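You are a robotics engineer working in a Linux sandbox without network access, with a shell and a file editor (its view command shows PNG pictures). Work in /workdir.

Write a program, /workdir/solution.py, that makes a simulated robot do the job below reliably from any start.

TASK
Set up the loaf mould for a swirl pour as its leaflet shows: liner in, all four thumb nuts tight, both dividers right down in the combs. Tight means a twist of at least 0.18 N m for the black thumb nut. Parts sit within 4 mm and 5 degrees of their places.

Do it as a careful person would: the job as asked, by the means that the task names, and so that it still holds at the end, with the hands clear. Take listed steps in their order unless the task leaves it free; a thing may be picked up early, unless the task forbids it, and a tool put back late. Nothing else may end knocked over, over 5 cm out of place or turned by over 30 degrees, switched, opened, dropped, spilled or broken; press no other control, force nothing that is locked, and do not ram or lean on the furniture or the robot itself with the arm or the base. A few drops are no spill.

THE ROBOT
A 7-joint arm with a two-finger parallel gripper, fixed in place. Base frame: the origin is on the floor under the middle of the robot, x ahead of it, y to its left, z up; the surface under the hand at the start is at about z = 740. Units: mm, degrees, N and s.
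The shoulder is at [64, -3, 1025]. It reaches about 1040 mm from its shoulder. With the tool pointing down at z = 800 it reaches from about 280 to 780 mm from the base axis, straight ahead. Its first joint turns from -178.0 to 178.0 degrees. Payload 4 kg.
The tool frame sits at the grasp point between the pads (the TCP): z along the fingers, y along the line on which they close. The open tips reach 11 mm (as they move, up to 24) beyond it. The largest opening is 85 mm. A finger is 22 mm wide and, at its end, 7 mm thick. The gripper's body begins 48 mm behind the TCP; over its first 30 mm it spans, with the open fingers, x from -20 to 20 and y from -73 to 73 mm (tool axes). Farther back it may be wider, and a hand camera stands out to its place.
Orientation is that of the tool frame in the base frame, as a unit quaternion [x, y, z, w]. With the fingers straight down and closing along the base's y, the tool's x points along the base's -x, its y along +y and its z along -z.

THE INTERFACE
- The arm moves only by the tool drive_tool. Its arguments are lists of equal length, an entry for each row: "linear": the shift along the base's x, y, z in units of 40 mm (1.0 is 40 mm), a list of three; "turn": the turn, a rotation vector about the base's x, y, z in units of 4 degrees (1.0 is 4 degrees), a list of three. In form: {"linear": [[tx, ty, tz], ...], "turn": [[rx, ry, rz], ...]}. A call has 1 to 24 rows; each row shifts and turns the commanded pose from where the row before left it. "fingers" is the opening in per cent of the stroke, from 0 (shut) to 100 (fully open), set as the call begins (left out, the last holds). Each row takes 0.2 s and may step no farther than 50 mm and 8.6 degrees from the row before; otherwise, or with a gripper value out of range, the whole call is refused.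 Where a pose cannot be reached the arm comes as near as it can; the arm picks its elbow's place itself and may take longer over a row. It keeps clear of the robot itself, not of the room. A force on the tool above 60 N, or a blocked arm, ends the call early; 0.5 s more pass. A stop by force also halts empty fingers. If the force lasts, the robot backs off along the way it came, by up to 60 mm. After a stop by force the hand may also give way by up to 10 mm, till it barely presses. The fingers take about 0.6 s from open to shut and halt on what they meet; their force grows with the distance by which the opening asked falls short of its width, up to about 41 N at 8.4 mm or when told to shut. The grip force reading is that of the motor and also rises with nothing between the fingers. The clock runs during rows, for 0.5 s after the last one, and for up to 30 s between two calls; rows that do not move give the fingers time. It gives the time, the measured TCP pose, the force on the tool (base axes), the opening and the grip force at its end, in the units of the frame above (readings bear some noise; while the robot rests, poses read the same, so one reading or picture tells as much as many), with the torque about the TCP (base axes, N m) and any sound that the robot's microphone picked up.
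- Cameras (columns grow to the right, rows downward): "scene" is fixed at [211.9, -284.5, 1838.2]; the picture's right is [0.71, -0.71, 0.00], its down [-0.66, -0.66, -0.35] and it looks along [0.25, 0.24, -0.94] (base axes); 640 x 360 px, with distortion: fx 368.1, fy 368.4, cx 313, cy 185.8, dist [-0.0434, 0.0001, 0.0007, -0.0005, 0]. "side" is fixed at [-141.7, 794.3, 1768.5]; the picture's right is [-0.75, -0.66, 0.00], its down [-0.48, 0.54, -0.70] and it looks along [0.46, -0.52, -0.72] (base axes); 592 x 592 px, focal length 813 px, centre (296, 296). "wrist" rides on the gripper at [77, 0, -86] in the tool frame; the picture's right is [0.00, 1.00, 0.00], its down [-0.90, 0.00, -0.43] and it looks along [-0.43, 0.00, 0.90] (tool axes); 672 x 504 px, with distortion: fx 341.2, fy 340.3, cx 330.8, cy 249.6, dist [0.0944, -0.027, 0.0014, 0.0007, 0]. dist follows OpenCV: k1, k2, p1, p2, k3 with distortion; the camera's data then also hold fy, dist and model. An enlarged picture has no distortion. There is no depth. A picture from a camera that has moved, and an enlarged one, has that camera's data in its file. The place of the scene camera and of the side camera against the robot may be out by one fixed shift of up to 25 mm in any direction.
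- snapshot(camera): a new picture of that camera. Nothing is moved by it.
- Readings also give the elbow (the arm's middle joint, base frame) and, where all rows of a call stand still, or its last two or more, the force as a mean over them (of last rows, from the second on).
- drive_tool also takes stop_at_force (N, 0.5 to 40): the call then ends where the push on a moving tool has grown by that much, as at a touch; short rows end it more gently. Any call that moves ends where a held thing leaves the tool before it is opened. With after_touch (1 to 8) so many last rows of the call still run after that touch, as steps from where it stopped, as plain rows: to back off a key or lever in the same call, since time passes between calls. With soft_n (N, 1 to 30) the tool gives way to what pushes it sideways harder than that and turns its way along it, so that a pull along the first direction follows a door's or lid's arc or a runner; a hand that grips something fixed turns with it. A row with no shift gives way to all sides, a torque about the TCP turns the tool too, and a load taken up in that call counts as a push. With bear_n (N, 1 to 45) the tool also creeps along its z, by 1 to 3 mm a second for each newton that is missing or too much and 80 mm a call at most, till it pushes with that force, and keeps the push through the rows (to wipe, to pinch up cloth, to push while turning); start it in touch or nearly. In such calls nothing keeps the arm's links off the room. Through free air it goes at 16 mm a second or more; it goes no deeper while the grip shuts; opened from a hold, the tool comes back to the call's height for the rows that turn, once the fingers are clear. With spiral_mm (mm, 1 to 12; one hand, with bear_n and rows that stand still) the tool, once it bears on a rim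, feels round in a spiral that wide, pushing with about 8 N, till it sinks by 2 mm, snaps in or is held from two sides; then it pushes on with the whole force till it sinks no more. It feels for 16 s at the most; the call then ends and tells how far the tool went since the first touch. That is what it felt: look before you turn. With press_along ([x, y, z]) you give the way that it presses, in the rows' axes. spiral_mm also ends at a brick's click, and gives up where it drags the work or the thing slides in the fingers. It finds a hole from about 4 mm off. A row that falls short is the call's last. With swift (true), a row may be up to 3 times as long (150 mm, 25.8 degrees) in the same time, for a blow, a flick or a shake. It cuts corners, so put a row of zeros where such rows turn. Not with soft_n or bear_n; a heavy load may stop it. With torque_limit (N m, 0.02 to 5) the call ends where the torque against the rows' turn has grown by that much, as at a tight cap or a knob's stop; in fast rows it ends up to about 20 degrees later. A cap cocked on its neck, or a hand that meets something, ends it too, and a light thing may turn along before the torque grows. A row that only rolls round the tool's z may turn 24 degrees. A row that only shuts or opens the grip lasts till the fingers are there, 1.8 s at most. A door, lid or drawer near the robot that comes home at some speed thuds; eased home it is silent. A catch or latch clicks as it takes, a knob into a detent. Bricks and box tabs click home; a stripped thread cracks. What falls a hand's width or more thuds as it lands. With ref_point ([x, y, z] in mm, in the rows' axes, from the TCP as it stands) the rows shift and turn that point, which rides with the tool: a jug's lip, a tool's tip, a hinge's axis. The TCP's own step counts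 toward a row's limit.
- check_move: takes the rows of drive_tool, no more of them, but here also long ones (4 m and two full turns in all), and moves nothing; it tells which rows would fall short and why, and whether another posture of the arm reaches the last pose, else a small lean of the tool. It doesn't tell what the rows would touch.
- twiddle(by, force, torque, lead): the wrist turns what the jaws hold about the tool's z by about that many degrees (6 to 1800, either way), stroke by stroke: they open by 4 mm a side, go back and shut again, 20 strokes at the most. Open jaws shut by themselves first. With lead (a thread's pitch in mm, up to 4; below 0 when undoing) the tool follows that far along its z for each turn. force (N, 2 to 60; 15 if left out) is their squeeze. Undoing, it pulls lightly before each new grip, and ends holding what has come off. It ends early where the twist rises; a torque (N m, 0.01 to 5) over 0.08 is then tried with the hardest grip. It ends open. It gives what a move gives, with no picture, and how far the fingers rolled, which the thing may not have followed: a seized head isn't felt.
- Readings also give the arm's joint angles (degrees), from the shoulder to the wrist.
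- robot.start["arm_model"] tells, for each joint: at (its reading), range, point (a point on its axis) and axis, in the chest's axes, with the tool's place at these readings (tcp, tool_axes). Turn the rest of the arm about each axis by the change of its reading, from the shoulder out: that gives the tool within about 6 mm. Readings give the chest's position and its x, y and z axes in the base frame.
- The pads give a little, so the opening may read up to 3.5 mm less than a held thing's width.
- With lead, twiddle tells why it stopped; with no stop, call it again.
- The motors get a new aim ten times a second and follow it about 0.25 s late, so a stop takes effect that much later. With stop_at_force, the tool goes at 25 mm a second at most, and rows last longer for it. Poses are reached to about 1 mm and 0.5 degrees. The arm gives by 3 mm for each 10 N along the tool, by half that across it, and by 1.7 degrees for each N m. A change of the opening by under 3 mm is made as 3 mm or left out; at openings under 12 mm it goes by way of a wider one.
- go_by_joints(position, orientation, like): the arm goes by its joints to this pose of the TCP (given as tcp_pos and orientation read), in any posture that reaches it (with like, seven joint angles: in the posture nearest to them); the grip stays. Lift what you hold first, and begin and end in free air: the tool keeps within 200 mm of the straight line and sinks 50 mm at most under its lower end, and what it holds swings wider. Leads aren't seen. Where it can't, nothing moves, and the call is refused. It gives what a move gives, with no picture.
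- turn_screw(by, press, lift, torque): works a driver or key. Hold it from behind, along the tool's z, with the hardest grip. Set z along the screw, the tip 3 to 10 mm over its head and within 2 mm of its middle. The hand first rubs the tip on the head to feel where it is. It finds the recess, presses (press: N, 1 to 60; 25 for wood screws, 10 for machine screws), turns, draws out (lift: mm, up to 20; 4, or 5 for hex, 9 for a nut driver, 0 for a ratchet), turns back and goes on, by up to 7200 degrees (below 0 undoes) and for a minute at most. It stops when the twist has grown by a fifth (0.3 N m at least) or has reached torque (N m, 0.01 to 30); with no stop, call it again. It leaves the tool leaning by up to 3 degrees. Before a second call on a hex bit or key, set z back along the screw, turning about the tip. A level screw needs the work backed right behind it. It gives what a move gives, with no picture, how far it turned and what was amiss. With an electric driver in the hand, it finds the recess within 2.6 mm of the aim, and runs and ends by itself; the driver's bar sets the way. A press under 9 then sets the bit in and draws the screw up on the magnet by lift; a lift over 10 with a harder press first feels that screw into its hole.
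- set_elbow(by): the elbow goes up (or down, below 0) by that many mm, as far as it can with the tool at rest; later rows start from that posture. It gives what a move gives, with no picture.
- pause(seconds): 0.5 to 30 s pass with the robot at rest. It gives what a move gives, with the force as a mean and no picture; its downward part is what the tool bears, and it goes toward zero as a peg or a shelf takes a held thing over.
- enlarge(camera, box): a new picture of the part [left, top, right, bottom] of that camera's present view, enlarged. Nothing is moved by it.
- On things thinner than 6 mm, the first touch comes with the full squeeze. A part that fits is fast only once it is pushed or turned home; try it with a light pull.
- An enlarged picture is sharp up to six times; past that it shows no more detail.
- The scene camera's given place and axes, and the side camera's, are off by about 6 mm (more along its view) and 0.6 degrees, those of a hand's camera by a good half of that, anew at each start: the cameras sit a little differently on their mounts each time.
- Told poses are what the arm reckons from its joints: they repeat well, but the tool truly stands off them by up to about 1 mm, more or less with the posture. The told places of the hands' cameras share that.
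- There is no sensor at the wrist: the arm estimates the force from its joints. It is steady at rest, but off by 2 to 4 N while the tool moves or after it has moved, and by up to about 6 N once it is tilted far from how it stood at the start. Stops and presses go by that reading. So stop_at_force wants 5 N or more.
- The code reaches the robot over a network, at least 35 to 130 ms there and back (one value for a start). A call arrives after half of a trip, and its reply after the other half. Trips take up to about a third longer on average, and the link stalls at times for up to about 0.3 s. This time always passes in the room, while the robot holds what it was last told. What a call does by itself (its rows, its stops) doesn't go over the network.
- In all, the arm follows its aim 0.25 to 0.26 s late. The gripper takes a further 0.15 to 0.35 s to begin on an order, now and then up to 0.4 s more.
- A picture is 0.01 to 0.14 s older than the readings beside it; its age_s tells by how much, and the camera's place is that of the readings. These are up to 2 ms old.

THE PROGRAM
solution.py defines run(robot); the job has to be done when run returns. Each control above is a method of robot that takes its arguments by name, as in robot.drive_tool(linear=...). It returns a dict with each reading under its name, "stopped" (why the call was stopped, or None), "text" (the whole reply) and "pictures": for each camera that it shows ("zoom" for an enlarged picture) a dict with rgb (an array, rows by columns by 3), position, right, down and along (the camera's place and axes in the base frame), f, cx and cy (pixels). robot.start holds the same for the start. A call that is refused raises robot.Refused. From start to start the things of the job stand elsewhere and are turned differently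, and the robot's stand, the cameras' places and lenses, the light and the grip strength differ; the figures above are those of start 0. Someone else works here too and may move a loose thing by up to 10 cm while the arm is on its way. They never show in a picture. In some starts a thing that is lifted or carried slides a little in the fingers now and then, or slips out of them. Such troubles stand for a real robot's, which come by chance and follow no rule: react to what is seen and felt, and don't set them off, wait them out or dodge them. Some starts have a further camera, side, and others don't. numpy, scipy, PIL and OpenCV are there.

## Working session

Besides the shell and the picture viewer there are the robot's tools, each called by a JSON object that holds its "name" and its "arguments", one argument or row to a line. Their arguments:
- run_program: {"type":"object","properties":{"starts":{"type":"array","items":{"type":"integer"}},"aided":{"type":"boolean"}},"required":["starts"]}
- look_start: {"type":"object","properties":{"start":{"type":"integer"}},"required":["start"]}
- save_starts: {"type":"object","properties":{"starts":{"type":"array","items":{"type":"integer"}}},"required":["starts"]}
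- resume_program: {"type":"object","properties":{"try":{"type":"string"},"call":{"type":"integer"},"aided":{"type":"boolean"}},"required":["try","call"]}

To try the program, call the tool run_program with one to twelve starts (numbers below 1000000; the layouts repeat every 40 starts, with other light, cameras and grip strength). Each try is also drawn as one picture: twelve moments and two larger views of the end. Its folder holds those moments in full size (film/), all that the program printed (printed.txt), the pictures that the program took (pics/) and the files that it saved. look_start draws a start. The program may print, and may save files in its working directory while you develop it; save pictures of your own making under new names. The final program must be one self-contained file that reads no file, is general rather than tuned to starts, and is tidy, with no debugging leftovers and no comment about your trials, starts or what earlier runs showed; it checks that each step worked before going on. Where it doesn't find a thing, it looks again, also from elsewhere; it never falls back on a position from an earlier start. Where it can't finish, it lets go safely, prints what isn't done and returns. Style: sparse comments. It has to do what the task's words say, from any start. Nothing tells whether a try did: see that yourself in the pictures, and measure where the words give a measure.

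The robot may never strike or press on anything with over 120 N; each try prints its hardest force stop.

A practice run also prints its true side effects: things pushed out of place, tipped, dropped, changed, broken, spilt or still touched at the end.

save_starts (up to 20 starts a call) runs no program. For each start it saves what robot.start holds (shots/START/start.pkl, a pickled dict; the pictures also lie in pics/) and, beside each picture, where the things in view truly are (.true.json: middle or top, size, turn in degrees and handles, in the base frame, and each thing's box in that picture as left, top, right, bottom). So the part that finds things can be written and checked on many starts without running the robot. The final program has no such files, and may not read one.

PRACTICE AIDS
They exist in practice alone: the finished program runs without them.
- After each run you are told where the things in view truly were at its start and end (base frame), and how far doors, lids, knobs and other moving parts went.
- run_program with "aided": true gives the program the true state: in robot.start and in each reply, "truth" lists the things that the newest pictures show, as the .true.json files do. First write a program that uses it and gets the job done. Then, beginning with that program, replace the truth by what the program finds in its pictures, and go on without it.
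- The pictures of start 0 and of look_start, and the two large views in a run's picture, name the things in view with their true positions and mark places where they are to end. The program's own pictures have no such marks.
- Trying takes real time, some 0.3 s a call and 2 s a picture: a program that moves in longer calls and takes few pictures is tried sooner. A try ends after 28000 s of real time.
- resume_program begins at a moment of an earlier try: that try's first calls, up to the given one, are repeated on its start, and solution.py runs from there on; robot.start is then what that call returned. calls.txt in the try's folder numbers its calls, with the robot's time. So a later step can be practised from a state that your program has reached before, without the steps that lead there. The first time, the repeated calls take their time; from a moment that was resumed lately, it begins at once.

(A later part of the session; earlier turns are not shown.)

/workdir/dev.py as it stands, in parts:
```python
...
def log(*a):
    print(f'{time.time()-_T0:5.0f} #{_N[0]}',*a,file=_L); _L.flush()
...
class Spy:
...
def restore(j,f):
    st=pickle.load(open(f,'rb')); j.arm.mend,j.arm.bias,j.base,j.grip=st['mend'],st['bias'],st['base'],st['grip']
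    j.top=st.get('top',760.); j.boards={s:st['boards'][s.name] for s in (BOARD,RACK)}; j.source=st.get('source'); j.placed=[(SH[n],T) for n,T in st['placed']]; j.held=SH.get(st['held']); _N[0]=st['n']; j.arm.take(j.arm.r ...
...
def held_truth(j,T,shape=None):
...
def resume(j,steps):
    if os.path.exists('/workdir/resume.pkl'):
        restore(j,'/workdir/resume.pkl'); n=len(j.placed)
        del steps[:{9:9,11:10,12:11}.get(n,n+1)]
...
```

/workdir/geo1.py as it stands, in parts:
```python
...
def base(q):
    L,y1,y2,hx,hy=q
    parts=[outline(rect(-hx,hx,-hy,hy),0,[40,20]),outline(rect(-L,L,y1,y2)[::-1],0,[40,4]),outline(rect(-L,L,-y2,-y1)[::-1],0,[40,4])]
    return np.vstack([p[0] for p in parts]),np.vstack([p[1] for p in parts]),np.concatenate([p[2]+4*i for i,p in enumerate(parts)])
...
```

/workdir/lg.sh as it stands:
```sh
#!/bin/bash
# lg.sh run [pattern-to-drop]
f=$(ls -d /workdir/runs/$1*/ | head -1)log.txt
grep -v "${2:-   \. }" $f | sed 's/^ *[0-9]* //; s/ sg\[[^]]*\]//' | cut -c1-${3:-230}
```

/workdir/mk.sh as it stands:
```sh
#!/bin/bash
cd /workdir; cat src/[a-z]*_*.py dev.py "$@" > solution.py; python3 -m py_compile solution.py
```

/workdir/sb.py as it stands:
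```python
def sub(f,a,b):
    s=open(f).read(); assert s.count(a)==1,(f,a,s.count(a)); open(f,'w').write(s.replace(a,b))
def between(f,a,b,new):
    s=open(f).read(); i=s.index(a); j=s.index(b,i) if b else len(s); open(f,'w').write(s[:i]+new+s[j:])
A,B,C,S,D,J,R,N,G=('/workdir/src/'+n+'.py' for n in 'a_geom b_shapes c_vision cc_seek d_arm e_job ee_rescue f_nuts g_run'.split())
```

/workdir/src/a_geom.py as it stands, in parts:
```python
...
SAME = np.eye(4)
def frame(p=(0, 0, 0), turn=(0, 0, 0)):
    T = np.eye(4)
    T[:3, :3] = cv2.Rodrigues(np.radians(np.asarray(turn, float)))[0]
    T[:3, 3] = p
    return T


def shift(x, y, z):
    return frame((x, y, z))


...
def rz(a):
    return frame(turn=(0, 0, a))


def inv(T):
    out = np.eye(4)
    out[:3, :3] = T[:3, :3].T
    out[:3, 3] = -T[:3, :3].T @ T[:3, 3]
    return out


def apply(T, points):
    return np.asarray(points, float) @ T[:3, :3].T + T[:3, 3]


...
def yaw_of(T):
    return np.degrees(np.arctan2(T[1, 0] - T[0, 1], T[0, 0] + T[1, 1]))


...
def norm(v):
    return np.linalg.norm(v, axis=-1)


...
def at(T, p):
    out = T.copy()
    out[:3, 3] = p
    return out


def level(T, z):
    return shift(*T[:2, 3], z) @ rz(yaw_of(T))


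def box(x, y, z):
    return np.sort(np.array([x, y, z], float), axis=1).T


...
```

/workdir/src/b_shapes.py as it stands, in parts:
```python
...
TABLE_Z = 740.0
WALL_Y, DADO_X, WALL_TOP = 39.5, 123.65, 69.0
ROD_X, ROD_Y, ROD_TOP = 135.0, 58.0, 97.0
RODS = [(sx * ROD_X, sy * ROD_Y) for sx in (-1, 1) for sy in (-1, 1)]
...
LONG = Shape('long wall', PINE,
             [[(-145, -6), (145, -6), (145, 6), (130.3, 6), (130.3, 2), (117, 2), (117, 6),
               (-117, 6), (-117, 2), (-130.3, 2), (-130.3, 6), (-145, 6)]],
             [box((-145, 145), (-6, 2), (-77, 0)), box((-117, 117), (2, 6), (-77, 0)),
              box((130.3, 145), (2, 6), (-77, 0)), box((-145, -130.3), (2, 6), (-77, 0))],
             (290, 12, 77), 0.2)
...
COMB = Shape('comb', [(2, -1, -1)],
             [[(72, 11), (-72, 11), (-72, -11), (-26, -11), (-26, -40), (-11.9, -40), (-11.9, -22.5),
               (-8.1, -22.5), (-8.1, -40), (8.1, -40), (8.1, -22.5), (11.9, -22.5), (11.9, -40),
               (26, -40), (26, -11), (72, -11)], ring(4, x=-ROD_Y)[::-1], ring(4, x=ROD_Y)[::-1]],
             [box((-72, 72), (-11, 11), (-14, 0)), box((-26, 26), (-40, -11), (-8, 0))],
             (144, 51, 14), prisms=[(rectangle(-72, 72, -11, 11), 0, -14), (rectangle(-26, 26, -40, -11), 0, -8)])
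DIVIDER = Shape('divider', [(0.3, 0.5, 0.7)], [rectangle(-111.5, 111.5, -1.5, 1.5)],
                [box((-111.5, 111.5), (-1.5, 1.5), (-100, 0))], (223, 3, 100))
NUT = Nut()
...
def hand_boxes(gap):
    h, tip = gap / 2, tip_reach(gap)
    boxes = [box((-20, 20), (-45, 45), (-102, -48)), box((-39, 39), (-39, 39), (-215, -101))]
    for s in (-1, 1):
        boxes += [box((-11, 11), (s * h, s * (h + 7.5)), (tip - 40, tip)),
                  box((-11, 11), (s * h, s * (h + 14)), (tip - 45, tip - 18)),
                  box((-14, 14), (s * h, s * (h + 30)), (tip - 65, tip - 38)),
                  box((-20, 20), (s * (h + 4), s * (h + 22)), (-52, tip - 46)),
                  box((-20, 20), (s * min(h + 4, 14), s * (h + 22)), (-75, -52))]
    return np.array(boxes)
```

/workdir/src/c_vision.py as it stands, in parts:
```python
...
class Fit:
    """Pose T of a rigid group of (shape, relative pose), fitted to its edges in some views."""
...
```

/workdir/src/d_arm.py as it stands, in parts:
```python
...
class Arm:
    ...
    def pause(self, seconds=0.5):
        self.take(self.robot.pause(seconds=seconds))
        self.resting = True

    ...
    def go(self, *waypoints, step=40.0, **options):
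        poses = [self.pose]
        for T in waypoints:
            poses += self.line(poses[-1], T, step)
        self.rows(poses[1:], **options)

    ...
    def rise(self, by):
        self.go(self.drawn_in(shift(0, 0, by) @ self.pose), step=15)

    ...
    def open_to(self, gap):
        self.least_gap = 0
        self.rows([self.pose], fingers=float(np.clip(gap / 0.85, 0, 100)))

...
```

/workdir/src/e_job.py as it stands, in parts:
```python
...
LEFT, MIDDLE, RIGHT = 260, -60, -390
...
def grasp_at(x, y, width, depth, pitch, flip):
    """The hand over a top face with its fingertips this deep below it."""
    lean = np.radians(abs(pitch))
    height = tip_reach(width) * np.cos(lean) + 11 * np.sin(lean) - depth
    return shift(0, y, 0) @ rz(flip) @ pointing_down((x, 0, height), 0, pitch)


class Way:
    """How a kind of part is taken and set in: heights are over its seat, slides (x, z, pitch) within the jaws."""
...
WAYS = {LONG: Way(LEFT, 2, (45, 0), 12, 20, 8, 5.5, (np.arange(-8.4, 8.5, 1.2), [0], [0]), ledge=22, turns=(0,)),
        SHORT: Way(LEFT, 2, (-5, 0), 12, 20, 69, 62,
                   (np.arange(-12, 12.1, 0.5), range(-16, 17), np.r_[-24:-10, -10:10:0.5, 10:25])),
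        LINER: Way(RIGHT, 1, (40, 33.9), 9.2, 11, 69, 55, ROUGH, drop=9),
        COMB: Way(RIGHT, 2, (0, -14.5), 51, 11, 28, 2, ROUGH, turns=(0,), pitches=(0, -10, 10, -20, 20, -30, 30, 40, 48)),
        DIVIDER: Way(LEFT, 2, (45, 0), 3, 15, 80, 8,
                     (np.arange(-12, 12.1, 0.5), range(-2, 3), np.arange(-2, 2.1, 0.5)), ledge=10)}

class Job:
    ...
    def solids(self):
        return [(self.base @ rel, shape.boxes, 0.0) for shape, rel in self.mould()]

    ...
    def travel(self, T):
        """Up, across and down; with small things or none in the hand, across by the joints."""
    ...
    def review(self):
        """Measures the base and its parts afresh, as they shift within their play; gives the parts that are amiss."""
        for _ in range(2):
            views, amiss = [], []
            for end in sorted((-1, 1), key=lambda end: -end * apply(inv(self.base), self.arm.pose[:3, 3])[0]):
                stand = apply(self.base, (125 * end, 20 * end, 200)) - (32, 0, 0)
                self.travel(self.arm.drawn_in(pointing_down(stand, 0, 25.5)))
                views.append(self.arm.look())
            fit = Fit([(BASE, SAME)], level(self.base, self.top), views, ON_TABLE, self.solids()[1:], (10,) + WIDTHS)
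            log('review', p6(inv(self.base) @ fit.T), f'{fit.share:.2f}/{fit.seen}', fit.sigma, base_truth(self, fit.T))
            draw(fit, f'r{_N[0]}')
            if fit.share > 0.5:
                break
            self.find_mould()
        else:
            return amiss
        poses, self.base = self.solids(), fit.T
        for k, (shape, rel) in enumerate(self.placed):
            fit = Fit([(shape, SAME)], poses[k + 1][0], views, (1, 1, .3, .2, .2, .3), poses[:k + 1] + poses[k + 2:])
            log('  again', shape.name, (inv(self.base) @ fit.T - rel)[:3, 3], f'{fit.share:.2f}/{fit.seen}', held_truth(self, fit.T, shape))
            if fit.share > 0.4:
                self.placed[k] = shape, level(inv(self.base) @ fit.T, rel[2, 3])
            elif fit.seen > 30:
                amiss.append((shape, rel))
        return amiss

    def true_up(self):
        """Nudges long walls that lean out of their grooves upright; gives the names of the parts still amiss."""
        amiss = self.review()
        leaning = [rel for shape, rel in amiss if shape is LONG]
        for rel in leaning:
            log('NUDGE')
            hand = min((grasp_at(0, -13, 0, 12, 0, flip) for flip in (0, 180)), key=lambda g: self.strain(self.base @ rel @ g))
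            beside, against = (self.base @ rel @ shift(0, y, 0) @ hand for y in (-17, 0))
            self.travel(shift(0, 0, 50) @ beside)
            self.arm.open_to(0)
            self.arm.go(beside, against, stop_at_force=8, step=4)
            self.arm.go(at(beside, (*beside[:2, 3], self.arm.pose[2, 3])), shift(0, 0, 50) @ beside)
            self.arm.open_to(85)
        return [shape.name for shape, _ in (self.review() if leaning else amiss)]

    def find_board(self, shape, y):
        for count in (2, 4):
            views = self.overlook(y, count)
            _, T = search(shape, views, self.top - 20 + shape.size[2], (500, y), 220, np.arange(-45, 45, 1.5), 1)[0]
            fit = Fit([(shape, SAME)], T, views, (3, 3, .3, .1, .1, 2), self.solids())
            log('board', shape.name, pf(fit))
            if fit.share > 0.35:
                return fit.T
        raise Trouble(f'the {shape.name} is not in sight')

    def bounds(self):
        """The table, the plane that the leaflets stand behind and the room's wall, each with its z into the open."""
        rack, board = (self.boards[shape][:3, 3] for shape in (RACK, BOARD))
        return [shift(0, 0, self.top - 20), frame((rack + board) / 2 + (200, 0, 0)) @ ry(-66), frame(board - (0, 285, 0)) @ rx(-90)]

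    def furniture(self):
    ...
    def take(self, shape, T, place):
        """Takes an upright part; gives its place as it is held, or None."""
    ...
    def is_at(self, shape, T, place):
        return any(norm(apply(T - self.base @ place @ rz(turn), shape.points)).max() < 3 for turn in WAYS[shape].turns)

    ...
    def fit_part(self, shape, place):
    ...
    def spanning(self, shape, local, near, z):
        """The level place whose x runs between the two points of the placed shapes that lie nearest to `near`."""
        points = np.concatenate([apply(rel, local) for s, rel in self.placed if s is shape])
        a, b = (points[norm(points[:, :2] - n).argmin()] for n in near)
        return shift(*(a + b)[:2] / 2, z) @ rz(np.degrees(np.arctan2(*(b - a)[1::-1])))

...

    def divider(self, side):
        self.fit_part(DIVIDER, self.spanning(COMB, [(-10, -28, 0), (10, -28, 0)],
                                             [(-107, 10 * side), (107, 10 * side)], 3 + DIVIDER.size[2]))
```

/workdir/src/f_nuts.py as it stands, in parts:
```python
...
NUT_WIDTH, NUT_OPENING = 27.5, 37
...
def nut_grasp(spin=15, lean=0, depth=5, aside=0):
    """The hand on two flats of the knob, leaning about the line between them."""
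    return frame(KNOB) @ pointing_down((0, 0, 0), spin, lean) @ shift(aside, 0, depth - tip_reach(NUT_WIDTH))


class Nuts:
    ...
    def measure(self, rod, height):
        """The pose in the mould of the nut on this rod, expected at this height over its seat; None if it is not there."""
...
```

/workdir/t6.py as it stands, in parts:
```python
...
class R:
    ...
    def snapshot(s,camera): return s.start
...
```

```bash
cd /workdir; mkdir -p old7; cp src/* old7/; python3 - <<'E'
from sb import *
sub(B,"""                  box((-11, 11), (s * h, s * (h + 14)), (tip - 45, tip - 18)),
""","""                  box((-8, 8), (s * h, s * (h + 14)), (tip - 18, tip - 7)),
                  box((-11, 11), (s * h, s * (h + 14)), (tip - 45, tip - 18)),
""")
sub(B,"WALL_Y, DADO_X, WALL_TOP = 39.5, 123.65, 69.0","WALL_Y, DADO_X, WALL_TOP, DIVIDER_TOP = 39.5, 123.65, 69.0, 104.0")
sub(J,"""Way(LEFT, 2, (45, 0), 3, 15, 80, 8,
                     (np.arange(-12, 12.1, 0.5), range(-2, 3), np.arange(-2, 2.1, 0.5)), ledge=10)}""",
"""Way(LEFT, 2, (45, 0), 3, 15, 79, 14,
                     (np.arange(-12, 12.1, 0.5), range(-2, 3), np.arange(-2, 2.1, 0.5)), drop=12, ledge=10)}""")
between(J,"        poses, self.base = self.solids(), fit.T","    def find_board",'''        poses, self.base = self.solids(), fit.T
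        for k, (shape, rel) in enumerate(self.placed):
            fits = [Fit([(shape, SAME)], poses[k + 1][0] @ shift(0, y, 0), views, (1, 1, .3, .2, .2, .3),
                        poses[:k + 1] + poses[k + 2:]) for y in ((0, -3, 3) if shape is DIVIDER else (0,))]
            fit = max(fits, key=lambda fit: fit.worth + 5 * (fit is fits[0]))
            log('  again', shape.name, (inv(self.base) @ fit.T - rel)[:3, 3], f'{fit.share:.2f}/{fit.seen}', held_truth(self, fit.T, shape), [round(f.worth) for f in fits])
            if fit.share > 0.4:
                self.placed[k] = shape, level(inv(self.base) @ fit.T, rel[2, 3])
            lean = abs((self.placed[k][1] - self.slot(np.sign(rel[1, 3])))[1, 3]) if shape is DIVIDER else 0
            if shape is DIVIDER: log('  lean', lean)
            if fit.share <= 0.4 and fit.seen > 30 or lean > 1.3:
                amiss.append((shape, rel))
        return amiss

    def nudge(self, place):
        """Pushes a long wall that leans out of its groove upright."""
        log('NUDGE')
        arm = self.arm
        against = min((self.base @ place @ grasp_at(0, -18, 0, 12, 0, flip) for flip in (0, 180)), key=self.strain)
        beside = frame(-17 * (self.base @ place)[:3, 1]) @ against
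        self.travel(shift(0, 0, 50) @ beside)
        arm.open_to(0)
        arm.go(beside, against, stop_at_force=8, step=4)
        arm.go(at(beside, (*beside[:2, 3], arm.pose[2, 3])), shift(0, 0, 50) @ beside)

    def straighten(self, place):
        """Pinches a divider that leans in its slots upright, with the thin ends of the fingers alone."""
        log('STRAIGHTEN')
        arm = self.arm
        hand = min((self.base @ place @ grasp_at(0, 0, 3, 5, 0, flip) for flip in (0, 180)), key=self.strain)
        self.travel(shift(0, 0, 20) @ hand)
        arm.open_to(15)
        arm.go(hand, stop_at_force=8, step=4)
        if not arm.stopped:
            arm.open_to(0)
            arm.open_to(13)
        arm.rise(30)

    def true_up(self):
        """Sets long walls and dividers that lean upright; gives the names of the parts still amiss."""
        amiss = self.review()
        for _ in range(2):
            leaning = [(shape, rel) for shape, rel in amiss if shape in (LONG, DIVIDER)]
            for shape, rel in leaning:
                if shape is LONG:
                    self.nudge(rel)
                else:
                    self.straighten(self.slot(np.sign(rel[1, 3])))
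                self.arm.open_to(85)
            if leaning:
                amiss = self.review()
        return [shape.name for shape, _ in amiss]

''')
between(J,"    def divider(self, side):",None,'''    def slot(self, side):
        return self.spanning(COMB, [(-10, -28, 0), (10, -28, 0)], [(-107, 10 * side), (107, 10 * side)], DIVIDER_TOP)

    def divider(self, side):
        self.fit_part(DIVIDER, self.slot(side))
''')
sub(J,"""        return any(norm(apply(T - self.base @ place @ rz(turn), shape.points)).max() < 3 for turn in WAYS[shape].turns)""",
"""        play = (3, 5.5 if shape is DIVIDER else 3, 3)
        return any(norm((apply(inv(self.base @ place @ rz(turn)) @ T, shape.points) - shape.points) / play).max() < 1
                   for turn in WAYS[shape].turns)""")
E
./mk.sh; grep -n "SAVE done11\|SAVE done12" runs/037_start{121,110}/log.txt
```

```text
runs/037_start121/log.txt:663: 2319 #687 SAVE done11 687
runs/037_start121/log.txt:719: 2428 #736 SAVE done12 736
runs/037_start110/log.txt:694: 2333 #720 SAVE done11 720
runs/037_start110/log.txt:750: 2435 #769 SAVE done12 769
```

```bash
cd /workdir; cat > e19.py <<'E'

def run(robot):
    robot=Spy(robot); job=Job(robot); nuts=Nuts(job); restore(job,'/workdir/resume.pkl'); arm=job.arm
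    for side in (-1,1):
        job.divider(side); log('AMISS',job.true_up())
    # deliberate lean, both ways
    for side,way in ((1,1),(-1,1)):
        place=job.slot(side)
        hand=min((job.base@place@grasp_at(0,0,3,5,0,f) for f in (0,180)),key=job.strain)
        job.travel(shift(0,0,20)@hand); arm.open_to(15); arm.go(hand,step=4)
        arm.go(frame(way*9*job.base[:3,1])@hand,step=2); arm.go(hand,step=4); arm.rise(30); arm.open_to(85)
        log('LEANED',side,way); log('AMISS',job.true_up())
    # torque check: undo direction
    for shape,nut in job.placed:
        if shape is not NUT: continue
        rod=min(RODS,key=lambda r:norm(np.array(r)-nut[:2,3])); nut=nuts.measure(rod,0)
        arm.open_to(NUT_OPENING); arm.go(job.base@nut@nut_grasp(depth=6.5),stop_at_force=12); arm.open_to(0); arm.pause(1)
        P=arm.pose; out=[(0,arm.reply['moment'][2])]
        for a in (1,2,3,4,6,8):
            arm.go(at(rz(-a)@P,P[:3,3])); arm.pause(.6); out.append((round(yaw_of(arm.pose@inv(P)),1),arm.reply['moment'][2]))
            if abs(out[-1][1]-out[0][1])>.6: break
        log('TORQUE',rod,out)
        arm.open_to(NUT_OPENING); arm.rise(30)
E
./mk.sh e19.py; cp runs/037_start121/st_done11.pkl resume.pkl; head -3 runs/037_start121/calls.txt; sed -n 686,689p runs/037_start121/calls.txt | cut -c1-150
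```

```text
1 0.1 s snapshot
2 8.7 s go_by_joints
3 9.8 s pause
686 1845.8 s snapshot
687 1846.2 s enlarge
688 1847.4 s drive_tool
689 1851.6 s go_by_joints
```

{"name": "resume_program", "arguments": {
  "try": "037_start121",
  "call": 687,
  "aided": true
}}

```text
start 121: the program ran to its end; ended at 2278 s after 290 calls; force stops 0; side effects: none; picture: runs/038_start121/film.png
truly, at the start (base frame, mm): grooved mould base middle [624.0, -38.0, 798.0], turned -89.0 degrees; purple mould liner middle [574.0, -274.0, 787.0], turned -90.0 degrees; long mould wall middle [588.0, 390.0, 789.0], turned -4.0 degrees; short mould wall middle [511.0, 201.0, 785.0], turned -94.0 degrees; red comb clamp middle [490.0, -372.0, 758.0], turned -90.0 degrees; swirl divider middle [582.0, 294.0, 801.0], turned -4.0 degrees; long mould wall middle [585.0, 340.0, 789.0], turned -4.0 degrees; short mould wall middle [641.0, 193.0, 785.0], turned -94.0 degrees; red comb clamp middle [656.0, -372.0, 758.0], turned -90.0 degrees; swirl divider middle [579.0, 249.0, 801.0], turned -4.0 degrees; black thumb nut middle [492.0, -482.0, 753.0], turned -179.0 degrees; black thumb nut middle [567.0, -484.0, 750.0], turned -95.0 degrees; black thumb nut middle [629.0, -468.0, 758.0], turned -177.0 degrees; black thumb nut middle [678.0, -447.0, 758.0], turned 0.0 degrees; fittings board middle [574.0, -349.0, 745.0], turned -90.0 degrees
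truly, at the end (base frame, mm): grooved mould base middle [622.0, -37.0, 798.0], turned -88.0 degrees; purple mould liner middle [621.0, -37.0, 796.0], turned -178.0 degrees; long mould wall middle [582.0, -38.0, 790.0], turned -88.0 degrees; short mould wall middle [625.0, -160.0, 794.0], turned -88.0 degrees; red comb clamp middle [626.0, -158.0, 836.0], turned 91.0 degrees; swirl divider middle [616.0, -38.0, 814.0], turned -88.0 degrees; long mould wall middle [662.0, -35.0, 790.0], turned 92.0 degrees; short mould wall middle [618.0, 87.0, 794.0], turned -88.0 degrees; red comb clamp middle [619.0, 84.0, 836.0], turned -89.0 degrees; swirl divider middle [633.0, -36.0, 814.0], turned -88.0 degrees; black thumb nut middle [560.0, 96.0, 850.0], turned 156.0 degrees; black thumb nut middle [684.0, -171.0, 850.0], turned -134.0 degrees; black thumb nut middle [676.0, 100.0, 850.0], turned 153.0 degrees; black thumb nut middle [568.0, -174.0, 850.0], turned 2.0 degrees; slotted parts board middle [582.0, 293.0, 753.0], turned -93.0 degrees; loaf mould leaflet middle [892.0, 301.0, 873.0], turned -85.0 degrees
```

```bash
cd /workdir; ./lg.sh 038_start121 | grep -E "divider|lean|LEAN|AMISS|STRAI|TORQUE|height|ledge"
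```

```text
#694   cand divider 0.71 [580.83 295.36 851.32 y176.51 t0.07] sh0.96/0.98/93
#694   cand divider 0.68 [555.81 209.56 851.51 y176.44 t0.00] sh0.48/0.49/75
#694   cand divider 0.67 [578.42 250.31 851.37 y176.48 t0.04] sh0.95/0.86/95
#694   cand divider 0.66 [557.07 364.17 851.37 y176.56 t0.01] sh0.46/0.48/72
#694   cand divider 0.54 [583.54 322.53 851.47 y176.56 t0.01] sh0.42/0.34/93
#698 hover divider [579.72 250.92 851.38 y176.54 t0.04] sh0.87/0.71/53
#707 ledge 1.4683896818411597
#717 size divider grip [-46.82   0.39  -9.53][ -0.9    0.19 179.98] 1.00/1.00/162 TRUTH [-0.2  0.  -2. ] tilt 0/0.0 yaw -88.0
#721 height 11.274533296921504
#729 placed divider [ 0.52 -0.53  0.59][-0.07  0.19 -0.18] [632.51 -36.39 865.11 y91.97 t0.19] sh0.80/0.89/116 TRUTH [ 0.5 -0.5 -1.1] tilt 0/0.2 yaw -88.0
#735   again divider [ 0.29 -0.01  0.32] 0.76/92 TRUTH [ 0.2 -1.2 -0.6] tilt 0/0.0 yaw -88.0 [24, -24, 24]
#735   lean 0.24522785724612817
#735 AMISS []
#741   cand divider 0.68 [580.86 296.06 851.21 y176.61 t0.08] sh0.98/0.99/93
#741   cand divider 0.57 [555.74 209.90 851.50 y176.56 t0.00] sh0.43/0.47/100
#741   cand divider 0.56 [557.15 364.70 851.37 y176.26 t0.01] sh0.41/0.46/99
#741   cand divider 0.54 [583.37 322.87 851.57 y176.61 t0.01] sh0.42/0.34/93
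#741   cand divider 0.47 [400.73 24.82 851.43 y89.98 t0.01] sh0.93/0.67/58
#745 hover divider [582.27 296.60 851.22 y176.66 t0.08] sh0.75/0.63/53
#754 ledge -1.5641388107354999
#764 size divider grip [-45.84   0.38  -5.92][ -0.33   0.17 180.  ] 1.00/1.00/162 TRUTH [ 0.4  0.1 -2.6] tilt 0/0.2 yaw -88.0
#768 height 10.932880132499974
#776 placed divider [-0.58 -0.24  0.25][-0.08  0.08  0.01] [612.42 -37.82 864.60 y91.99 t0.05] sh0.80/0.89/116 TRUTH [-0.2 -0.5 -0.6] tilt 0/0.0 yaw -88.0
#782   again divider [ 0.01 -0.01 -0.13] 0.98/92 TRUTH [ 0.1 -1.  -0.1] tilt 0/0.1 yaw -88.0 [44, 43, 44]
#782   lean 0.2444591875803166
#782   again divider [-0.09  0.09 -0.11] 0.84/87 TRUTH [-0.1 -1.1 -0.1] tilt 0/0.1 yaw -88.0 [30, 28, 30]
#782   lean 0.14389084297948784
#782 AMISS []
#790 LEANED 1 1
#797   again divider [0.03 0.04 0.06] 0.97/92 TRUTH [ 0.1 -1.1 -0.3] tilt 0/0.0 yaw -88.0 [43, 43, 43]
#797   lean 0.16608824066215888
#797   again divider [ 0.1   1.99 -0.07] 0.80/85 TRUTH [-0.2 -4.1 -0.1] tilt 3/0.0 yaw -88.0 [26, -25, 26]
#797   lean 1.8756068645410586
#797 STRAIGHTEN
#812   again divider [0.1  0.01 0.03] 0.98/92 TRUTH [ 0.1 -1.1 -0.3] tilt 0/0.0 yaw -88.0 [44, 44, 43]
#812   lean 0.1417687026848835
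#812   again divider [ 0.05 -0.25 -0.01] 1.00/86 TRUTH [-0.1 -3.8 -0.2] tilt 3/0.0 yaw -88.0 [43, 43, 43]
#812   lean 1.6377224478754293
#812 STRAIGHTEN
#827   again divider [-0.2  -0.03 -0.12] 0.98/92 TRUTH [ 0.2 -1.1 -0. ] tilt 0/0.0 yaw -88.0 [44, 44, 44]
#827   lean 0.14001448978241626
#827   again divider [-0.2  -0.28 -0.15] 1.00/87 TRUTH [-0.  -2.5  0. ] tilt 2/0.0 yaw -88.0 [44, 44, 44]
#827   lean 1.382977299894847
#827 AMISS ['divider']
#835 LEANED -1 1
#842   again divider [-0.04  1.89 -0.16] 0.99/92 TRUTH [ 0.3 -3.8  0. ] tilt 3/0.0 yaw -88.0 [45, -24, 45]
#842   lean 1.667977796326804
#842   again divider [ 0.2   2.37 -0.31] 1.00/84 TRUTH [-0.2 -7.8  0.2] tilt 8/0.0 yaw -88.0 [42, -13, 42]
#842   lean 3.6729056838586907
#842 STRAIGHTEN
#850 STRAIGHTEN
#866   again divider [ 0.21 -1.1  -0.22] 0.92/92 TRUTH [ 0.2 -1.8  0.1] tilt 1/0.0 yaw -88.0 [39, 39, 39]
#866   lean 0.6379450391795274
#866   again divider [ 0.09 -0.03 -0.29] 0.96/85 TRUTH [-0.2 -7.9  0.2] tilt 8/0.0 yaw -88.0 [40, 40, 36]
#866   lean 3.712257512679585
#866 STRAIGHTEN
#881   again divider [-0.05  0.04 -0.12] 0.99/92 TRUTH [ 0.2 -1.8 -0.1] tilt 1/0.0 yaw -88.0 [45, 45, 45]
#881   lean 0.6830218583318874
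#881   again divider [-0.04 -0.19 -0.36] 1.00/86 TRUTH [-0.2 -7.6  0.2] tilt 8/0.0 yaw -88.0 [43, 43, 43]
#881   lean 3.534604449168288
#881 AMISS ['divider']
#902 TORQUE (-135.0, -58.0) [(0, -0.13), (np.float64(-0.6), -0.1), (np.float64(-2.3), -0.14), (np.float64(-2.9), -0.14), (np.float64(-3.9), -0.04), (np.float64(-5.4), 0.12), (np.float64(-8.3), 0.08)]
#926 TORQUE (-135.0, 58.0) [(0, 0.29), (np.float64(-0.6), 0.21), (np.float64(-2.0), 0.27), (np.float64(-3.1), 0.21), (np.float64(-3.7), 0.45), (np.float64(-6.4), 0.22), (np.float64(-7.9), 0.26)]
#950 TORQUE (135.0, -58.0) [(0, -0.24), (np.float64(-0.9), 0.02), (np.float64(-1.7), -0.16), (np.float64(-3.4), -0.12), (np.float64(-4.0), -0.1), (np.float64(-5.6), -0.07), (np.float64(-8.2), 0.16)]
#974 TORQUE (135.0, 58.0) [(0, -0.09), (np.float64(-0.7), -0.04), (np.float64(-2.0), -0.04), (np.float64(-3.3), -0.11), (np.float64(-3.9), 0.01), (np.float64(-5.4), -0.02), (np.float64(-8.0), 0.2)]
```

```bash
cd /workdir; ./lg.sh 038_start121 | grep -E "on rod"; ./lg.sh 037_start121 | grep -E "on rod" | tail -2;  ./lg.sh 038_start121 NOTHING 200 | sed -n '/#866 STRAI/,/#881/p' | head -14;  ./lg.sh 038_start121 NOTHING 200 | sed -n '/#890/,/#903/p' | head -30
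```

```text
#886 on rod (-135.0, -58.0) [ 0.17 -0.16  0.45] [683.39 -170.82 858.67 y16.77 t0.25] sh0.98/0.97/52 TRUTH [ 0.6 -0.3 -1.2] tilt 0/0.2 yaw -133.0
#910 on rod (-135.0, 58.0) [ 0.3  -0.11  0.7 ] [567.39 -174.37 859.18 y6.84 t0.17] sh0.98/0.99/52 TRUTH [ 0.6 -0.7 -1.7] tilt 0/0.2 yaw 6.0
#934 on rod (135.0, -58.0) [-0.36  0.49  0.25] [674.91 99.80 858.61 y33.65 t0.11] sh1.00/1.00/52 TRUTH [ 1.  -0.4 -1.1] tilt 0/0.1 yaw 153.0
#958 on rod (135.0, 58.0) [-0.2   0.24  0.38] [558.77 96.36 858.80 y36.44 t0.15] sh0.98/0.98/52 TRUTH [ 0.8 -1.  -1.3] tilt 0/0.2 yaw 156.0
#681 on rod (135.0, -58.0) [-1.1   0.41  0.62] [675.04 99.75 858.83 y33.51 t0.07] sh1.00/1.00/52 TRUTH [ 0.9 -0.3 -1.3] tilt 0/0.1 yaw 153.0
#687 on rod (135.0, 58.0) [-0.98  0.01  1.15] [559.13 96.37 859.28 y36.66 t0.08] sh0.98/0.98/52 TRUTH [ 0.5 -0.8 -1.8] tilt 0/0.1 yaw 156.0
#866 STRAIGHTEN
#867    . go_by 0  {} t 2148.7 p 611.7 -37.4 959.7 F 0.0 -0.3 -0.1 M 0.16 -0.12 -0.04 g 85.3 0.0 j -3 37 2 70 -2 73 -83
#868    . drive 2 [  0.23   0.45 -56.59] {} t 2149.7 p 612.1 -37.2 903.2 F -0.5 -1.0 1.0 M 0.26 -0.19 0.0 g 85.3 0.0 j -2 40 3 75 -2 65 -82
#869    . drive 1 [0. 0. 0.] {'fingers': 17.647058823529413} t 2151.5 p 612.0 -37.3 903.2 F -0.4 -1.1 0.7 M 0.28 -0.17 0.0 g 15.3 0.1 j -2 40 3 75 -2 65 -82
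#870    . drive 6 [ -0.07   0.35 -20.09] {'stop_at_force': 8} t 2153.4 p 612.0 -36.5 883.1 F -0.8 -0.8 1.1 M 0.17 -0.18 -0.02 g 15.3 0.1 j -4 41 1 77 -1 62 -83
#871    . drive 1 [0. 0. 0.] {'fingers': 0.0} t 2154.6 p 609.7 -36.7 883.3 F -5.0 -1.3 0.2 M 0.3 -0.05 0.01 g 3.1 25.8 j -3 41 1 78 -1 62 -83
#872    . drive 1 [0. 0. 0.] {'fingers': 15.294117647058824} t 2156.3 p 609.6 -36.7 883.4 F 0.0 -1.4 -0.8 M 0.35 -0.18 0.03 g 12.9 0.0 j -3 41 1 78 -1 62 -83
#873    . drive 3 [ 0.  0. 30.] {} t 2157.5 p 612.0 -36.3 913.4 F 0.5 -1.8 -1.3 M 0.34 0.02 -0.12 g 12.9 0.0 j -3 39 2 75 -1 66 -83
#874    . drive 1 [0. 0. 0.] {'fingers': 100.0} t 2159.1 p 612.2 -36.4 913.5 F 0.4 -1.4 -1.6 M 0.28 0.01 -0.12 g 85.3 0.0 j -3 39 2 75 -1 66 -83
#875    . drive 2 [ 0.    0.   46.37] {} t 2160.2 p 612.0 -36.8 960.4 F 1.3 -0.7 -1.2 M 0.25 0.18 0.06 g 85.3 0.1 j -3 37 2 70 -1 73 -83
#876    . go_by 0  {} t 2164.1 p 565.5 86.2 960.8 F -0.5 -1.5 -1.0 M 0.19 -0.17 0.08 g 85.3 0.1 j 13 18 0 108 11 29 -21
#879    . go_by 0  {} t 2168.9 p 613.2 -162.3 960.2 F 0.7 -0.5 -0.9 M 0.02 -0.01 -0.02 g 85.3 0.0 j -22 26 -1 96 -15 36 32
#881 review [ 0.03 -0.12  0.05][ 0. -0.  0.] 1.00/147 [0.11 0.07 0.19 0.05 0.05 0.04] TRUTH [ 0.6 -0.7]
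```

```bash
cd /workdir; python3 - <<'E'
from sb import *
sub(J,"""            arm.open_to(0)
            arm.open_to(13)
""","""            arm.open_to(0)
            arm.go(shift(0, 0, 15) @ hand, step=3)
            arm.go(shift(0, 0, 3) @ hand, stop_at_force=8, step=3)
            arm.open_to(13)
""")
sub(J,'''"""Pinches a divider that leans in its slots upright, with the thin ends of the fingers alone."""''','''"""Lifts a divider that leans in its slots till it hangs straight, with the thin ends of the fingers alone."""''')
E
cat > e20.py <<'E'

def run(robot):
    robot=Spy(robot); job=Job(robot); nuts=Nuts(job); restore(job,'/workdir/resume.pkl'); arm=job.arm
    log('AMISS',job.true_up())
    for side,way in ((1,1),(-1,-1),(1,-1)):
        place=job.slot(side)
        hand=min((job.base@place@grasp_at(0,0,3,5,0,f) for f in (0,180)),key=job.strain)
        job.travel(shift(0,0,20)@hand); arm.open_to(13); arm.go(hand,step=4)
        arm.go(frame(way*9*job.base[:3,1])@hand,step=2); arm.go(hand,step=4); arm.rise(30); arm.open_to(85)
        log('LEANED',side,way); log('AMISS',job.true_up())
    for shape,nut in job.placed:
        if shape is not NUT: continue
        rod=min(RODS,key=lambda r:norm(np.array(r)-nut[:2,3])); nut=nuts.measure(rod,0)
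        arm.open_to(NUT_OPENING); arm.go(job.base@nut@nut_grasp(depth=6.5),stop_at_force=12); arm.open_to(0); arm.pause(1)
        P=arm.pose
        arm.take(robot.drive_tool(linear=[[0,0,0]]*24,turn=[[0,0,.2]]*24,torque_limit=.2))
        log('TORQUE undo',rod,round(yaw_of(arm.pose@inv(P)),1),arm.stopped)
        arm.open_to(NUT_OPENING); arm.rise(30); nuts.measure(rod,0)
E
./mk.sh e20.py; cp runs/038_start121/st_done13.pkl resume.pkl; wc -l runs/038_start121/calls.txt
```

```text
977 runs/038_start121/calls.txt
```

{"name": "resume_program", "arguments": {
  "try": "038_start121",
  "call": 835,
  "aided": true
}}

```text
start 121: the program ran to its end; ended at 2423 s after 208 calls; force stops 0; side effects: none; picture: runs/039_start121/film.png
truly, at the start (base frame, mm): grooved mould base middle [624.0, -38.0, 798.0], turned -89.0 degrees; purple mould liner middle [574.0, -274.0, 787.0], turned -90.0 degrees; long mould wall middle [588.0, 390.0, 789.0], turned -4.0 degrees; short mould wall middle [511.0, 201.0, 785.0], turned -94.0 degrees; red comb clamp middle [490.0, -372.0, 758.0], turned -90.0 degrees; swirl divider middle [582.0, 294.0, 801.0], turned -4.0 degrees; long mould wall middle [585.0, 340.0, 789.0], turned -4.0 degrees; short mould wall middle [641.0, 193.0, 785.0], turned -94.0 degrees; red comb clamp middle [656.0, -372.0, 758.0], turned -90.0 degrees; swirl divider middle [579.0, 249.0, 801.0], turned -4.0 degrees; black thumb nut middle [492.0, -482.0, 753.0], turned -179.0 degrees; black thumb nut middle [567.0, -484.0, 750.0], turned -95.0 degrees; black thumb nut middle [629.0, -468.0, 758.0], turned -177.0 degrees; black thumb nut middle [678.0, -447.0, 758.0], turned 0.0 degrees; fittings board middle [574.0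, -349.0, 745.0], turned -90.0 degrees
truly, at the end (base frame, mm): grooved mould base middle [622.0, -37.0, 798.0], turned -88.0 degrees; purple mould liner middle [621.0, -37.0, 796.0], turned -178.0 degrees; long mould wall middle [582.0, -38.0, 790.0], turned -88.0 degrees; red comb clamp middle [626.0, -158.0, 836.0], turned 91.0 degrees; swirl divider middle [613.0, -37.0, 814.0], turned -88.0 degrees; long mould wall middle [662.0, -35.0, 790.0], turned 92.0 degrees; short mould wall middle [618.0, 87.0, 794.0], turned -88.0 degrees; red comb clamp middle [619.0, 84.0, 836.0], turned -89.0 degrees; swirl divider middle [633.0, -37.0, 814.0], turned -88.0 degrees; black thumb nut middle [560.0, 96.0, 850.0], turned 156.0 degrees; black thumb nut middle [684.0, -171.0, 850.0], turned -132.0 degrees; black thumb nut middle [676.0, 100.0, 850.0], turned 154.0 degrees; black thumb nut middle [568.0, -175.0, 850.0], turned 6.0 degrees; slotted parts board middle [582.0, 293.0, 753.0], turned -93.0 degrees; loaf mould leaflet middle [892.0, 301.0, 873.0], turned -85.0 degrees
```

```bash
cd /workdir; ./lg.sh 039_start121 | grep -E "divider|LEAN|AMISS|STRAI|TORQUE|on rod" | sed 's/\[[0-9. -]* y[^]]*\]//'
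```

```text
#783   again divider [ 0.31  1.9  -0.09] 0.98/92 TRUTH [ 0.  -4.  -0.2] tilt 3/0.1 yaw -88.0 [44, -27, 44]
#783   again divider [ 1.11  3.87 -0.27] 1.00/83 TRUTH [-0.2 -7.9 -0. ] tilt 9/0.1 yaw -88.0 [-16, -18, 42]
#783 STRAIGHTEN
#793 STRAIGHTEN
#811   again divider [ 0.19 -1.93  0.17] 0.98/92 TRUTH [-0.2 -1.2 -0.4] tilt 0/0.0 yaw -88.0 [44, 44, -29]
#811   again divider [ 0.21 -4.63  0.21] 0.77/87 TRUTH [-0.2  0.6 -0.4] tilt 1/0.0 yaw -88.0 [-23, 24, -28]
#811 AMISS []
#819 LEANED 1 1
#826   again divider [-0.09  0.01 -0.  ] 0.91/92 TRUTH [-0.3 -0.9 -0.2] tilt 0/0.0 yaw -88.0 [38, 37, 38]
#826   again divider [-0.15  4.51 -0.31] 1.00/85 TRUTH [-0.5 -7.6  0.1] tilt 8/0.0 yaw -88.0 [-7, -8, 42]
#826 STRAIGHTEN
#843   again divider [-0.01 -0.01  0.04] 0.96/92 TRUTH [-0.1 -0.9 -0.2] tilt 0/0.0 yaw -88.0 [42, 42, 42]
#843   again divider [ 0.04 -2.76  0.09] 0.76/86 TRUTH [-0.2 -1.8 -0.2] tilt 1/0.0 yaw -88.0 [22, 22, -28]
#843 AMISS []
#851 LEANED -1 -1
#858   again divider [ 0.11 -1.06 -0.24] 0.93/92 TRUTH [-0.1  1.   0. ] tilt 2/0.0 yaw -88.0 [40, 40, 42]
#858   again divider [ 0.23 -0.03 -0.17] 0.74/85 TRUTH [-0.4 -2.  -0. ] tilt 1/0.0 yaw -88.0 [20, 20, 20]
#858 STRAIGHTEN
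#875   again divider [-0.56  1.44 -0.12] 0.96/92 TRUTH [-0.6 -1.5 -0. ] tilt 1/0.0 yaw -88.0 [42, -26, 43]
#875   again divider [-0.08 -0.   -0.07] 0.74/86 TRUTH [-0.3 -2.1 -0.1] tilt 1/0.0 yaw -88.0 [21, 21, 21]
#875 AMISS []
#883 LEANED 1 -1
#890   again divider [-0.18 -2.37 -0.31] 0.95/92 TRUTH [-0.5  3.1  0.1] tilt 5/0.0 yaw -88.0 [-5, 41, -6]
#890   again divider [-0.06 -2.8  -0.16] 0.74/86 TRUTH [-0.4  2.9 -0. ] tilt 4/0.0 yaw -88.0 [21, 21, -20]
#890 STRAIGHTEN
#900 STRAIGHTEN
#918   again divider [-0.72  1.94 -0.05] 0.95/92 TRUTH [ 0.2 -1.  -0.1] tilt 0/0.0 yaw -88.0 [41, -24, 41]
#918   again divider [-0.08  1.68 -0.02] 0.84/86 TRUTH [-0.2 -0.9 -0.1] tilt 0/0.0 yaw -88.0 [29, -26, 29]
#918 AMISS []
#923 on rod (-135.0, -58.0) [ 0.15 -0.17  0.36]  sh1.00/1.00/52 TRUTH [ 0.7 -0.3 -1.3] tilt 0/0.3 yaw -133.0
#928 TORQUE undo (-135.0, -58.0) 0.5 stopped in row 3: the torque grew by the amount asked; the commanded pose is now the measured one
#933 on rod (-135.0, -58.0) [ 0.07 -0.07  0.21]  sh0.98/0.99/52 TRUTH [ 0.9 -0.3 -1.3] tilt 0/0.2 yaw -132.0
#939 on rod (-135.0, 58.0) [ 0.3  -0.18  0.67]  sh0.96/0.95/52 TRUTH [ 0.6 -0.8 -1.3] tilt 0/0.2 yaw 6.0
#944 TORQUE undo (-135.0, 58.0) 5.5 stopped in row 9: the torque grew by the amount asked; the commanded pose is now the measured one
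#949 on rod (-135.0, 58.0) [ 0.32 -0.19  0.64]  sh0.98/0.96/52 TRUTH [ 0.7 -0.8 -1.3] tilt 0/0.2 yaw 6.0
#955 on rod (135.0, -58.0) [-0.43  0.47  0.36]  sh0.98/0.99/52 TRUTH [ 0.8 -0.5 -1.1] tilt 0/0.1 yaw 153.0
#960 TORQUE undo (135.0, -58.0) 0.4 stopped in row 2: the torque grew by the amount asked; the commanded pose is now the measured one
#966 on rod (135.0, -58.0) [-0.51  0.46  0.28]  sh0.98/0.99/52 TRUTH [ 1.  -0.3 -1. ] tilt 0/0.1 yaw 154.0
#972 on rod (135.0, 58.0) [-0.19  0.16  0.3 ]  sh0.96/0.96/50 TRUTH [ 0.5 -0.7 -1.2] tilt 0/0.2 yaw 156.0
#977 TORQUE undo (135.0, 58.0) 0.6 stopped in row 3: the torque grew by the amount asked; the commanded pose is now the measured one
#983 on rod (135.0, 58.0) [-0.22  0.22  0.38]  sh0.96/0.96/52 TRUTH [ 0.7 -0.7 -1.4] tilt 0/0.1 yaw 156.0
```

```bash
cd /workdir; cat > e21.py <<'E'

def run(robot):
    robot=Spy(robot); job=Job(robot); nuts=Nuts(job); restore(job,'/workdir/resume.pkl'); arm=job.arm
    def yaw(nut):
        robot.snapshot(camera='wrist'); return held_truth(job,job.base@nut,NUT).split()[-1]
    def roll(nut,n,by,see=True):
        out=[]; P=arm.pose
        for k in range(n):
            arm.take(robot.drive_tool(linear=[[0,0,0]]*4,turn=[[0,0,by/4]]+[[0,0,0]]*3))
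            out.append(f"{yaw_of(arm.pose@inv(P)):.1f}:{arm.reply['moment'][2]:.2f}"+(':'+yaw(nut) if see and k%2 else ''))
        return ' '.join(out)
    for rod,by in ((RODS[1],-2),(RODS[0],-2),(RODS[2],2),(RODS[3],2)):
        nut=nuts.measure(rod,0)
        arm.open_to(NUT_OPENING); arm.go(job.base@nut@nut_grasp(depth=6.5)@rz(0),stop_at_force=12)
        H=arm.pose; arm.go(at(rz(-4*by)@H,H[:3,3]))
        log('FREE',rod,roll(nut,4,by,False))
        arm.open_to(0); arm.pause(1)
        log('TORQUE',rod,by,arm.reply['moment'][2],yaw(nut),'|',roll(nut,14,by))
        arm.open_to(NUT_OPENING); arm.pause(1); log('AFTER',arm.reply['moment'][2]); arm.rise(30)
E
./mk.sh e21.py; cp runs/037_start121/st_done11.pkl resume.pkl
```

```text
(no output)
```

{"name": "resume_program", "arguments": {
  "try": "037_start121",
  "call": 687,
  "aided": true
}}

```text
start 121: the program ran to its end; ended at 2026 s after 161 calls; force stops 0; side effects: none; picture: runs/040_start121/film.png
truly, at the start (base frame, mm): grooved mould base middle [624.0, -38.0, 798.0], turned -89.0 degrees; purple mould liner middle [574.0, -274.0, 787.0], turned -90.0 degrees; long mould wall middle [588.0, 390.0, 789.0], turned -4.0 degrees; short mould wall middle [511.0, 201.0, 785.0], turned -94.0 degrees; red comb clamp middle [490.0, -372.0, 758.0], turned -90.0 degrees; swirl divider middle [582.0, 294.0, 801.0], turned -4.0 degrees; long mould wall middle [585.0, 340.0, 789.0], turned -4.0 degrees; short mould wall middle [641.0, 193.0, 785.0], turned -94.0 degrees; red comb clamp middle [656.0, -372.0, 758.0], turned -90.0 degrees; swirl divider middle [579.0, 249.0, 801.0], turned -4.0 degrees; black thumb nut middle [492.0, -482.0, 753.0], turned -179.0 degrees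; black thumb nut middle [567.0, -484.0, 750.0], turned -95.0 degrees; black thumb nut middle [629.0, -468.0, 758.0], turned -177.0 degrees; black thumb nut middle [678.0, -447.0, 758.0], turned 0.0 degrees; fittings board middle [574.0, -349.0, 745.0], turned -90.0 degrees
truly, at the end (base frame, mm): grooved mould base middle [622.0, -37.0, 798.0], turned -88.0 degrees; purple mould liner middle [621.0, -38.0, 796.0], turned -178.0 degrees; long mould wall middle [582.0, -38.0, 790.0], turned -88.0 degrees; red comb clamp middle [626.0, -158.0, 836.0], turned 92.0 degrees; swirl divider middle [582.0, 294.0, 801.0], turned -4.0 degrees; long mould wall middle [662.0, -35.0, 790.0], turned 92.0 degrees; short mould wall middle [618.0, 87.0, 794.0], turned -88.0 degrees; red comb clamp middle [619.0, 84.0, 836.0], turned -89.0 degrees; swirl divider middle [579.0, 249.0, 801.0], turned -4.0 degrees; black thumb nut middle [560.0, 96.0, 850.0], turned -176.0 degrees; black thumb nut middle [684.0, -171.0, 850.0], turned -151.0 degrees; black thumb nut middle [676.0, 100.0, 850.0], turned -178.0 degrees; black thumb nut middle [568.0, -175.0, 850.0], turned 2.0 degrees; slotted parts board middle [582.0, 292.0, 753.0], turned -94.0 degrees; loaf mould leaflet middle [892.0, 301.0, 873.0], turned -85.0 degrees
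```

```bash
cd /workdir; ./lg.sh 040_start121 '   \. ' 400 | grep -E "FREE|TORQUE|AFTER"
```

```text
#700 FREE (-135.0, 58.0) -1.9:0.02 -4.2:-0.07 -6.1:-0.01 -8.0:0.09
#724 TORQUE (-135.0, 58.0) -2 0.09 6.0 | -1.8:0.38 -3.8:0.50:5.0 -6.0:0.46 -7.9:0.28:4.0 -10.1:0.20 -11.8:0.37:3.0 -13.9:0.32 -16.2:0.02:2.0 -18.0:-0.03 -20.1:0.19:2.0 -22.0:0.14 -24.2:0.07:2.0 -26.2:0.00 -28.2:0.03:2.0
#726 AFTER -0.06
#740 FREE (-135.0, -58.0) -1.6:0.02 -3.9:-0.09 -5.7:0.06 -7.5:0.02
#764 TORQUE (-135.0, -58.0) -2 -0.07 -133.0 | -1.9:-0.14 -3.6:0.01:-133.0 -5.3:0.11 -7.3:0.26:-133.0 -9.2:0.11 -11.4:0.11:-136.0 -13.2:0.08 -15.1:0.11:-140.0 -17.2:0.11 -19.4:0.40:-144.0 -21.5:0.30 -23.2:0.22:-147.0 -25.4:0.19 -27.2:0.32:-151.0
#766 AFTER 0.09
#780 FREE (135.0, -58.0) 1.9:0.10 3.8:0.07 5.8:-0.02 7.7:0.05
#804 TORQUE (135.0, -58.0) 2 0.02 153.0 | 2.0:-0.08 3.9:-0.30:157.0 6.1:-0.19 8.4:-0.22:162.0 10.0:-0.17 12.2:-0.17:166.0 14.2:-0.27 16.1:-0.10:170.0 18.2:0.03 20.1:0.09:174.0 22.2:0.06 24.2:-0.03:178.0 26.2:-0.12 28.1:0.00:-178.0
#806 AFTER 0.09
#820 FREE (135.0, 58.0) 2.2:0.02 4.1:-0.06 6.1:0.01 8.3:0.08
#844 TORQUE (135.0, 58.0) 2 -0.01 156.0 | 1.9:-0.08 3.8:-0.01:160.0 5.8:-0.14 7.9:-0.02:164.0 9.7:-0.04 11.7:-0.10:167.0 13.9:-0.06 15.9:-0.10:172.0 17.8:-0.12 19.8:0.04:176.0 21.9:-0.02 23.9:-0.02:180.0 25.8:-0.07 28.0:0.00:-176.0
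#846 AFTER 0.09
```

```bash
cd /workdir; cat > e22.py <<'E'

def run(robot):
    robot=Spy(robot); job=Job(robot); nuts=Nuts(job); restore(job,'/workdir/resume.pkl'); arm=job.arm
    def yaw(nut):
        robot.snapshot(camera='wrist'); return held_truth(job,job.base@nut,NUT).split()[-1]
    for rod,ts in ((RODS[0],(.15,.2,.26,.32,.4,.5,.65,.8)),(RODS[2],(.2,.26,.32,.4,.5)),(RODS[3],(.2,.26,.32,.4,.5))):
        nut=nuts.measure(rod,0)
        arm.open_to(NUT_OPENING); arm.go(job.base@nut@nut_grasp(depth=6.5),stop_at_force=12)
        log('TORQUE start',rod,yaw(nut))
        for t in ts:
            r=robot.twiddle(by=200,force=15,torque=t,lead=1.0); arm.take(r)
            log('TORQUE',t,r['fingers rolled'],r['strokes'],r['stopped'],yaw(nut),[l for l in r['text'].split('\n') if 'sound' in l or 'heard' in l])
        arm.rise(30)
E
./mk.sh e22.py
```

```text
(no output)
```

{"name": "resume_program", "arguments": {
  "try": "037_start121",
  "call": 687,
  "aided": true
}}

```text
start 121: the program ran to its end; ended at 2114 s after 67 calls; force stops 0; side effects: none; picture: runs/041_start121/film.png
truly, at the start (base frame, mm): grooved mould base middle [624.0, -38.0, 798.0], turned -89.0 degrees; purple mould liner middle [574.0, -274.0, 787.0], turned -90.0 degrees; long mould wall middle [588.0, 390.0, 789.0], turned -4.0 degrees; short mould wall middle [511.0, 201.0, 785.0], turned -94.0 degrees; red comb clamp middle [490.0, -372.0, 758.0], turned -90.0 degrees; swirl divider middle [582.0, 294.0, 801.0], turned -4.0 degrees; long mould wall middle [585.0, 340.0, 789.0], turned -4.0 degrees; short mould wall middle [641.0, 193.0, 785.0], turned -94.0 degrees; red comb clamp middle [656.0, -372.0, 758.0], turned -90.0 degrees; swirl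 divider middle [579.0, 249.0, 801.0], turned -4.0 degrees; black thumb nut middle [492.0, -482.0, 753.0], turned -179.0 degrees; black thumb nut middle [567.0, -484.0, 750.0], turned -95.0 degrees; black thumb nut middle [629.0, -468.0, 758.0], turned -177.0 degrees; black thumb nut middle [678.0, -447.0, 758.0], turned 0.0 degrees; fittings board middle [574.0, -349.0, 745.0], turned -90.0 degrees
truly, at the end (base frame, mm): grooved mould base middle [622.0, -37.0, 798.0], turned -88.0 degrees; purple mould liner middle [621.0, -38.0, 796.0], turned -178.0 degrees; long mould wall middle [582.0, -38.0, 790.0], turned -88.0 degrees; red comb clamp middle [626.0, -158.0, 836.0], turned 92.0 degrees; swirl divider middle [582.0, 294.0, 801.0], turned -4.0 degrees; long mould wall middle [662.0, -36.0, 790.0], turned 92.0 degrees; short mould wall middle [618.0, 87.0, 794.0], turned -88.0 degrees; red comb clamp middle [619.0, 84.0, 836.0], turned -89.0 degrees; swirl divider middle [579.0, 249.0, 801.0], turned -4.0 degrees; black thumb nut middle [560.0, 96.0, 850.0], turned 151.0 degrees; black thumb nut middle [684.0, -171.0, 850.0], turned -176.0 degrees; black thumb nut middle [676.0, 100.0, 850.0], turned 137.0 degrees; black thumb nut middle [568.0, -175.0, 850.0], turned 6.0 degrees; slotted parts board middle [582.0, 292.0, 753.0], turned -94.0 degrees; loaf mould leaflet middle [892.0, 301.0, 873.0], turned -85.0 degrees
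```

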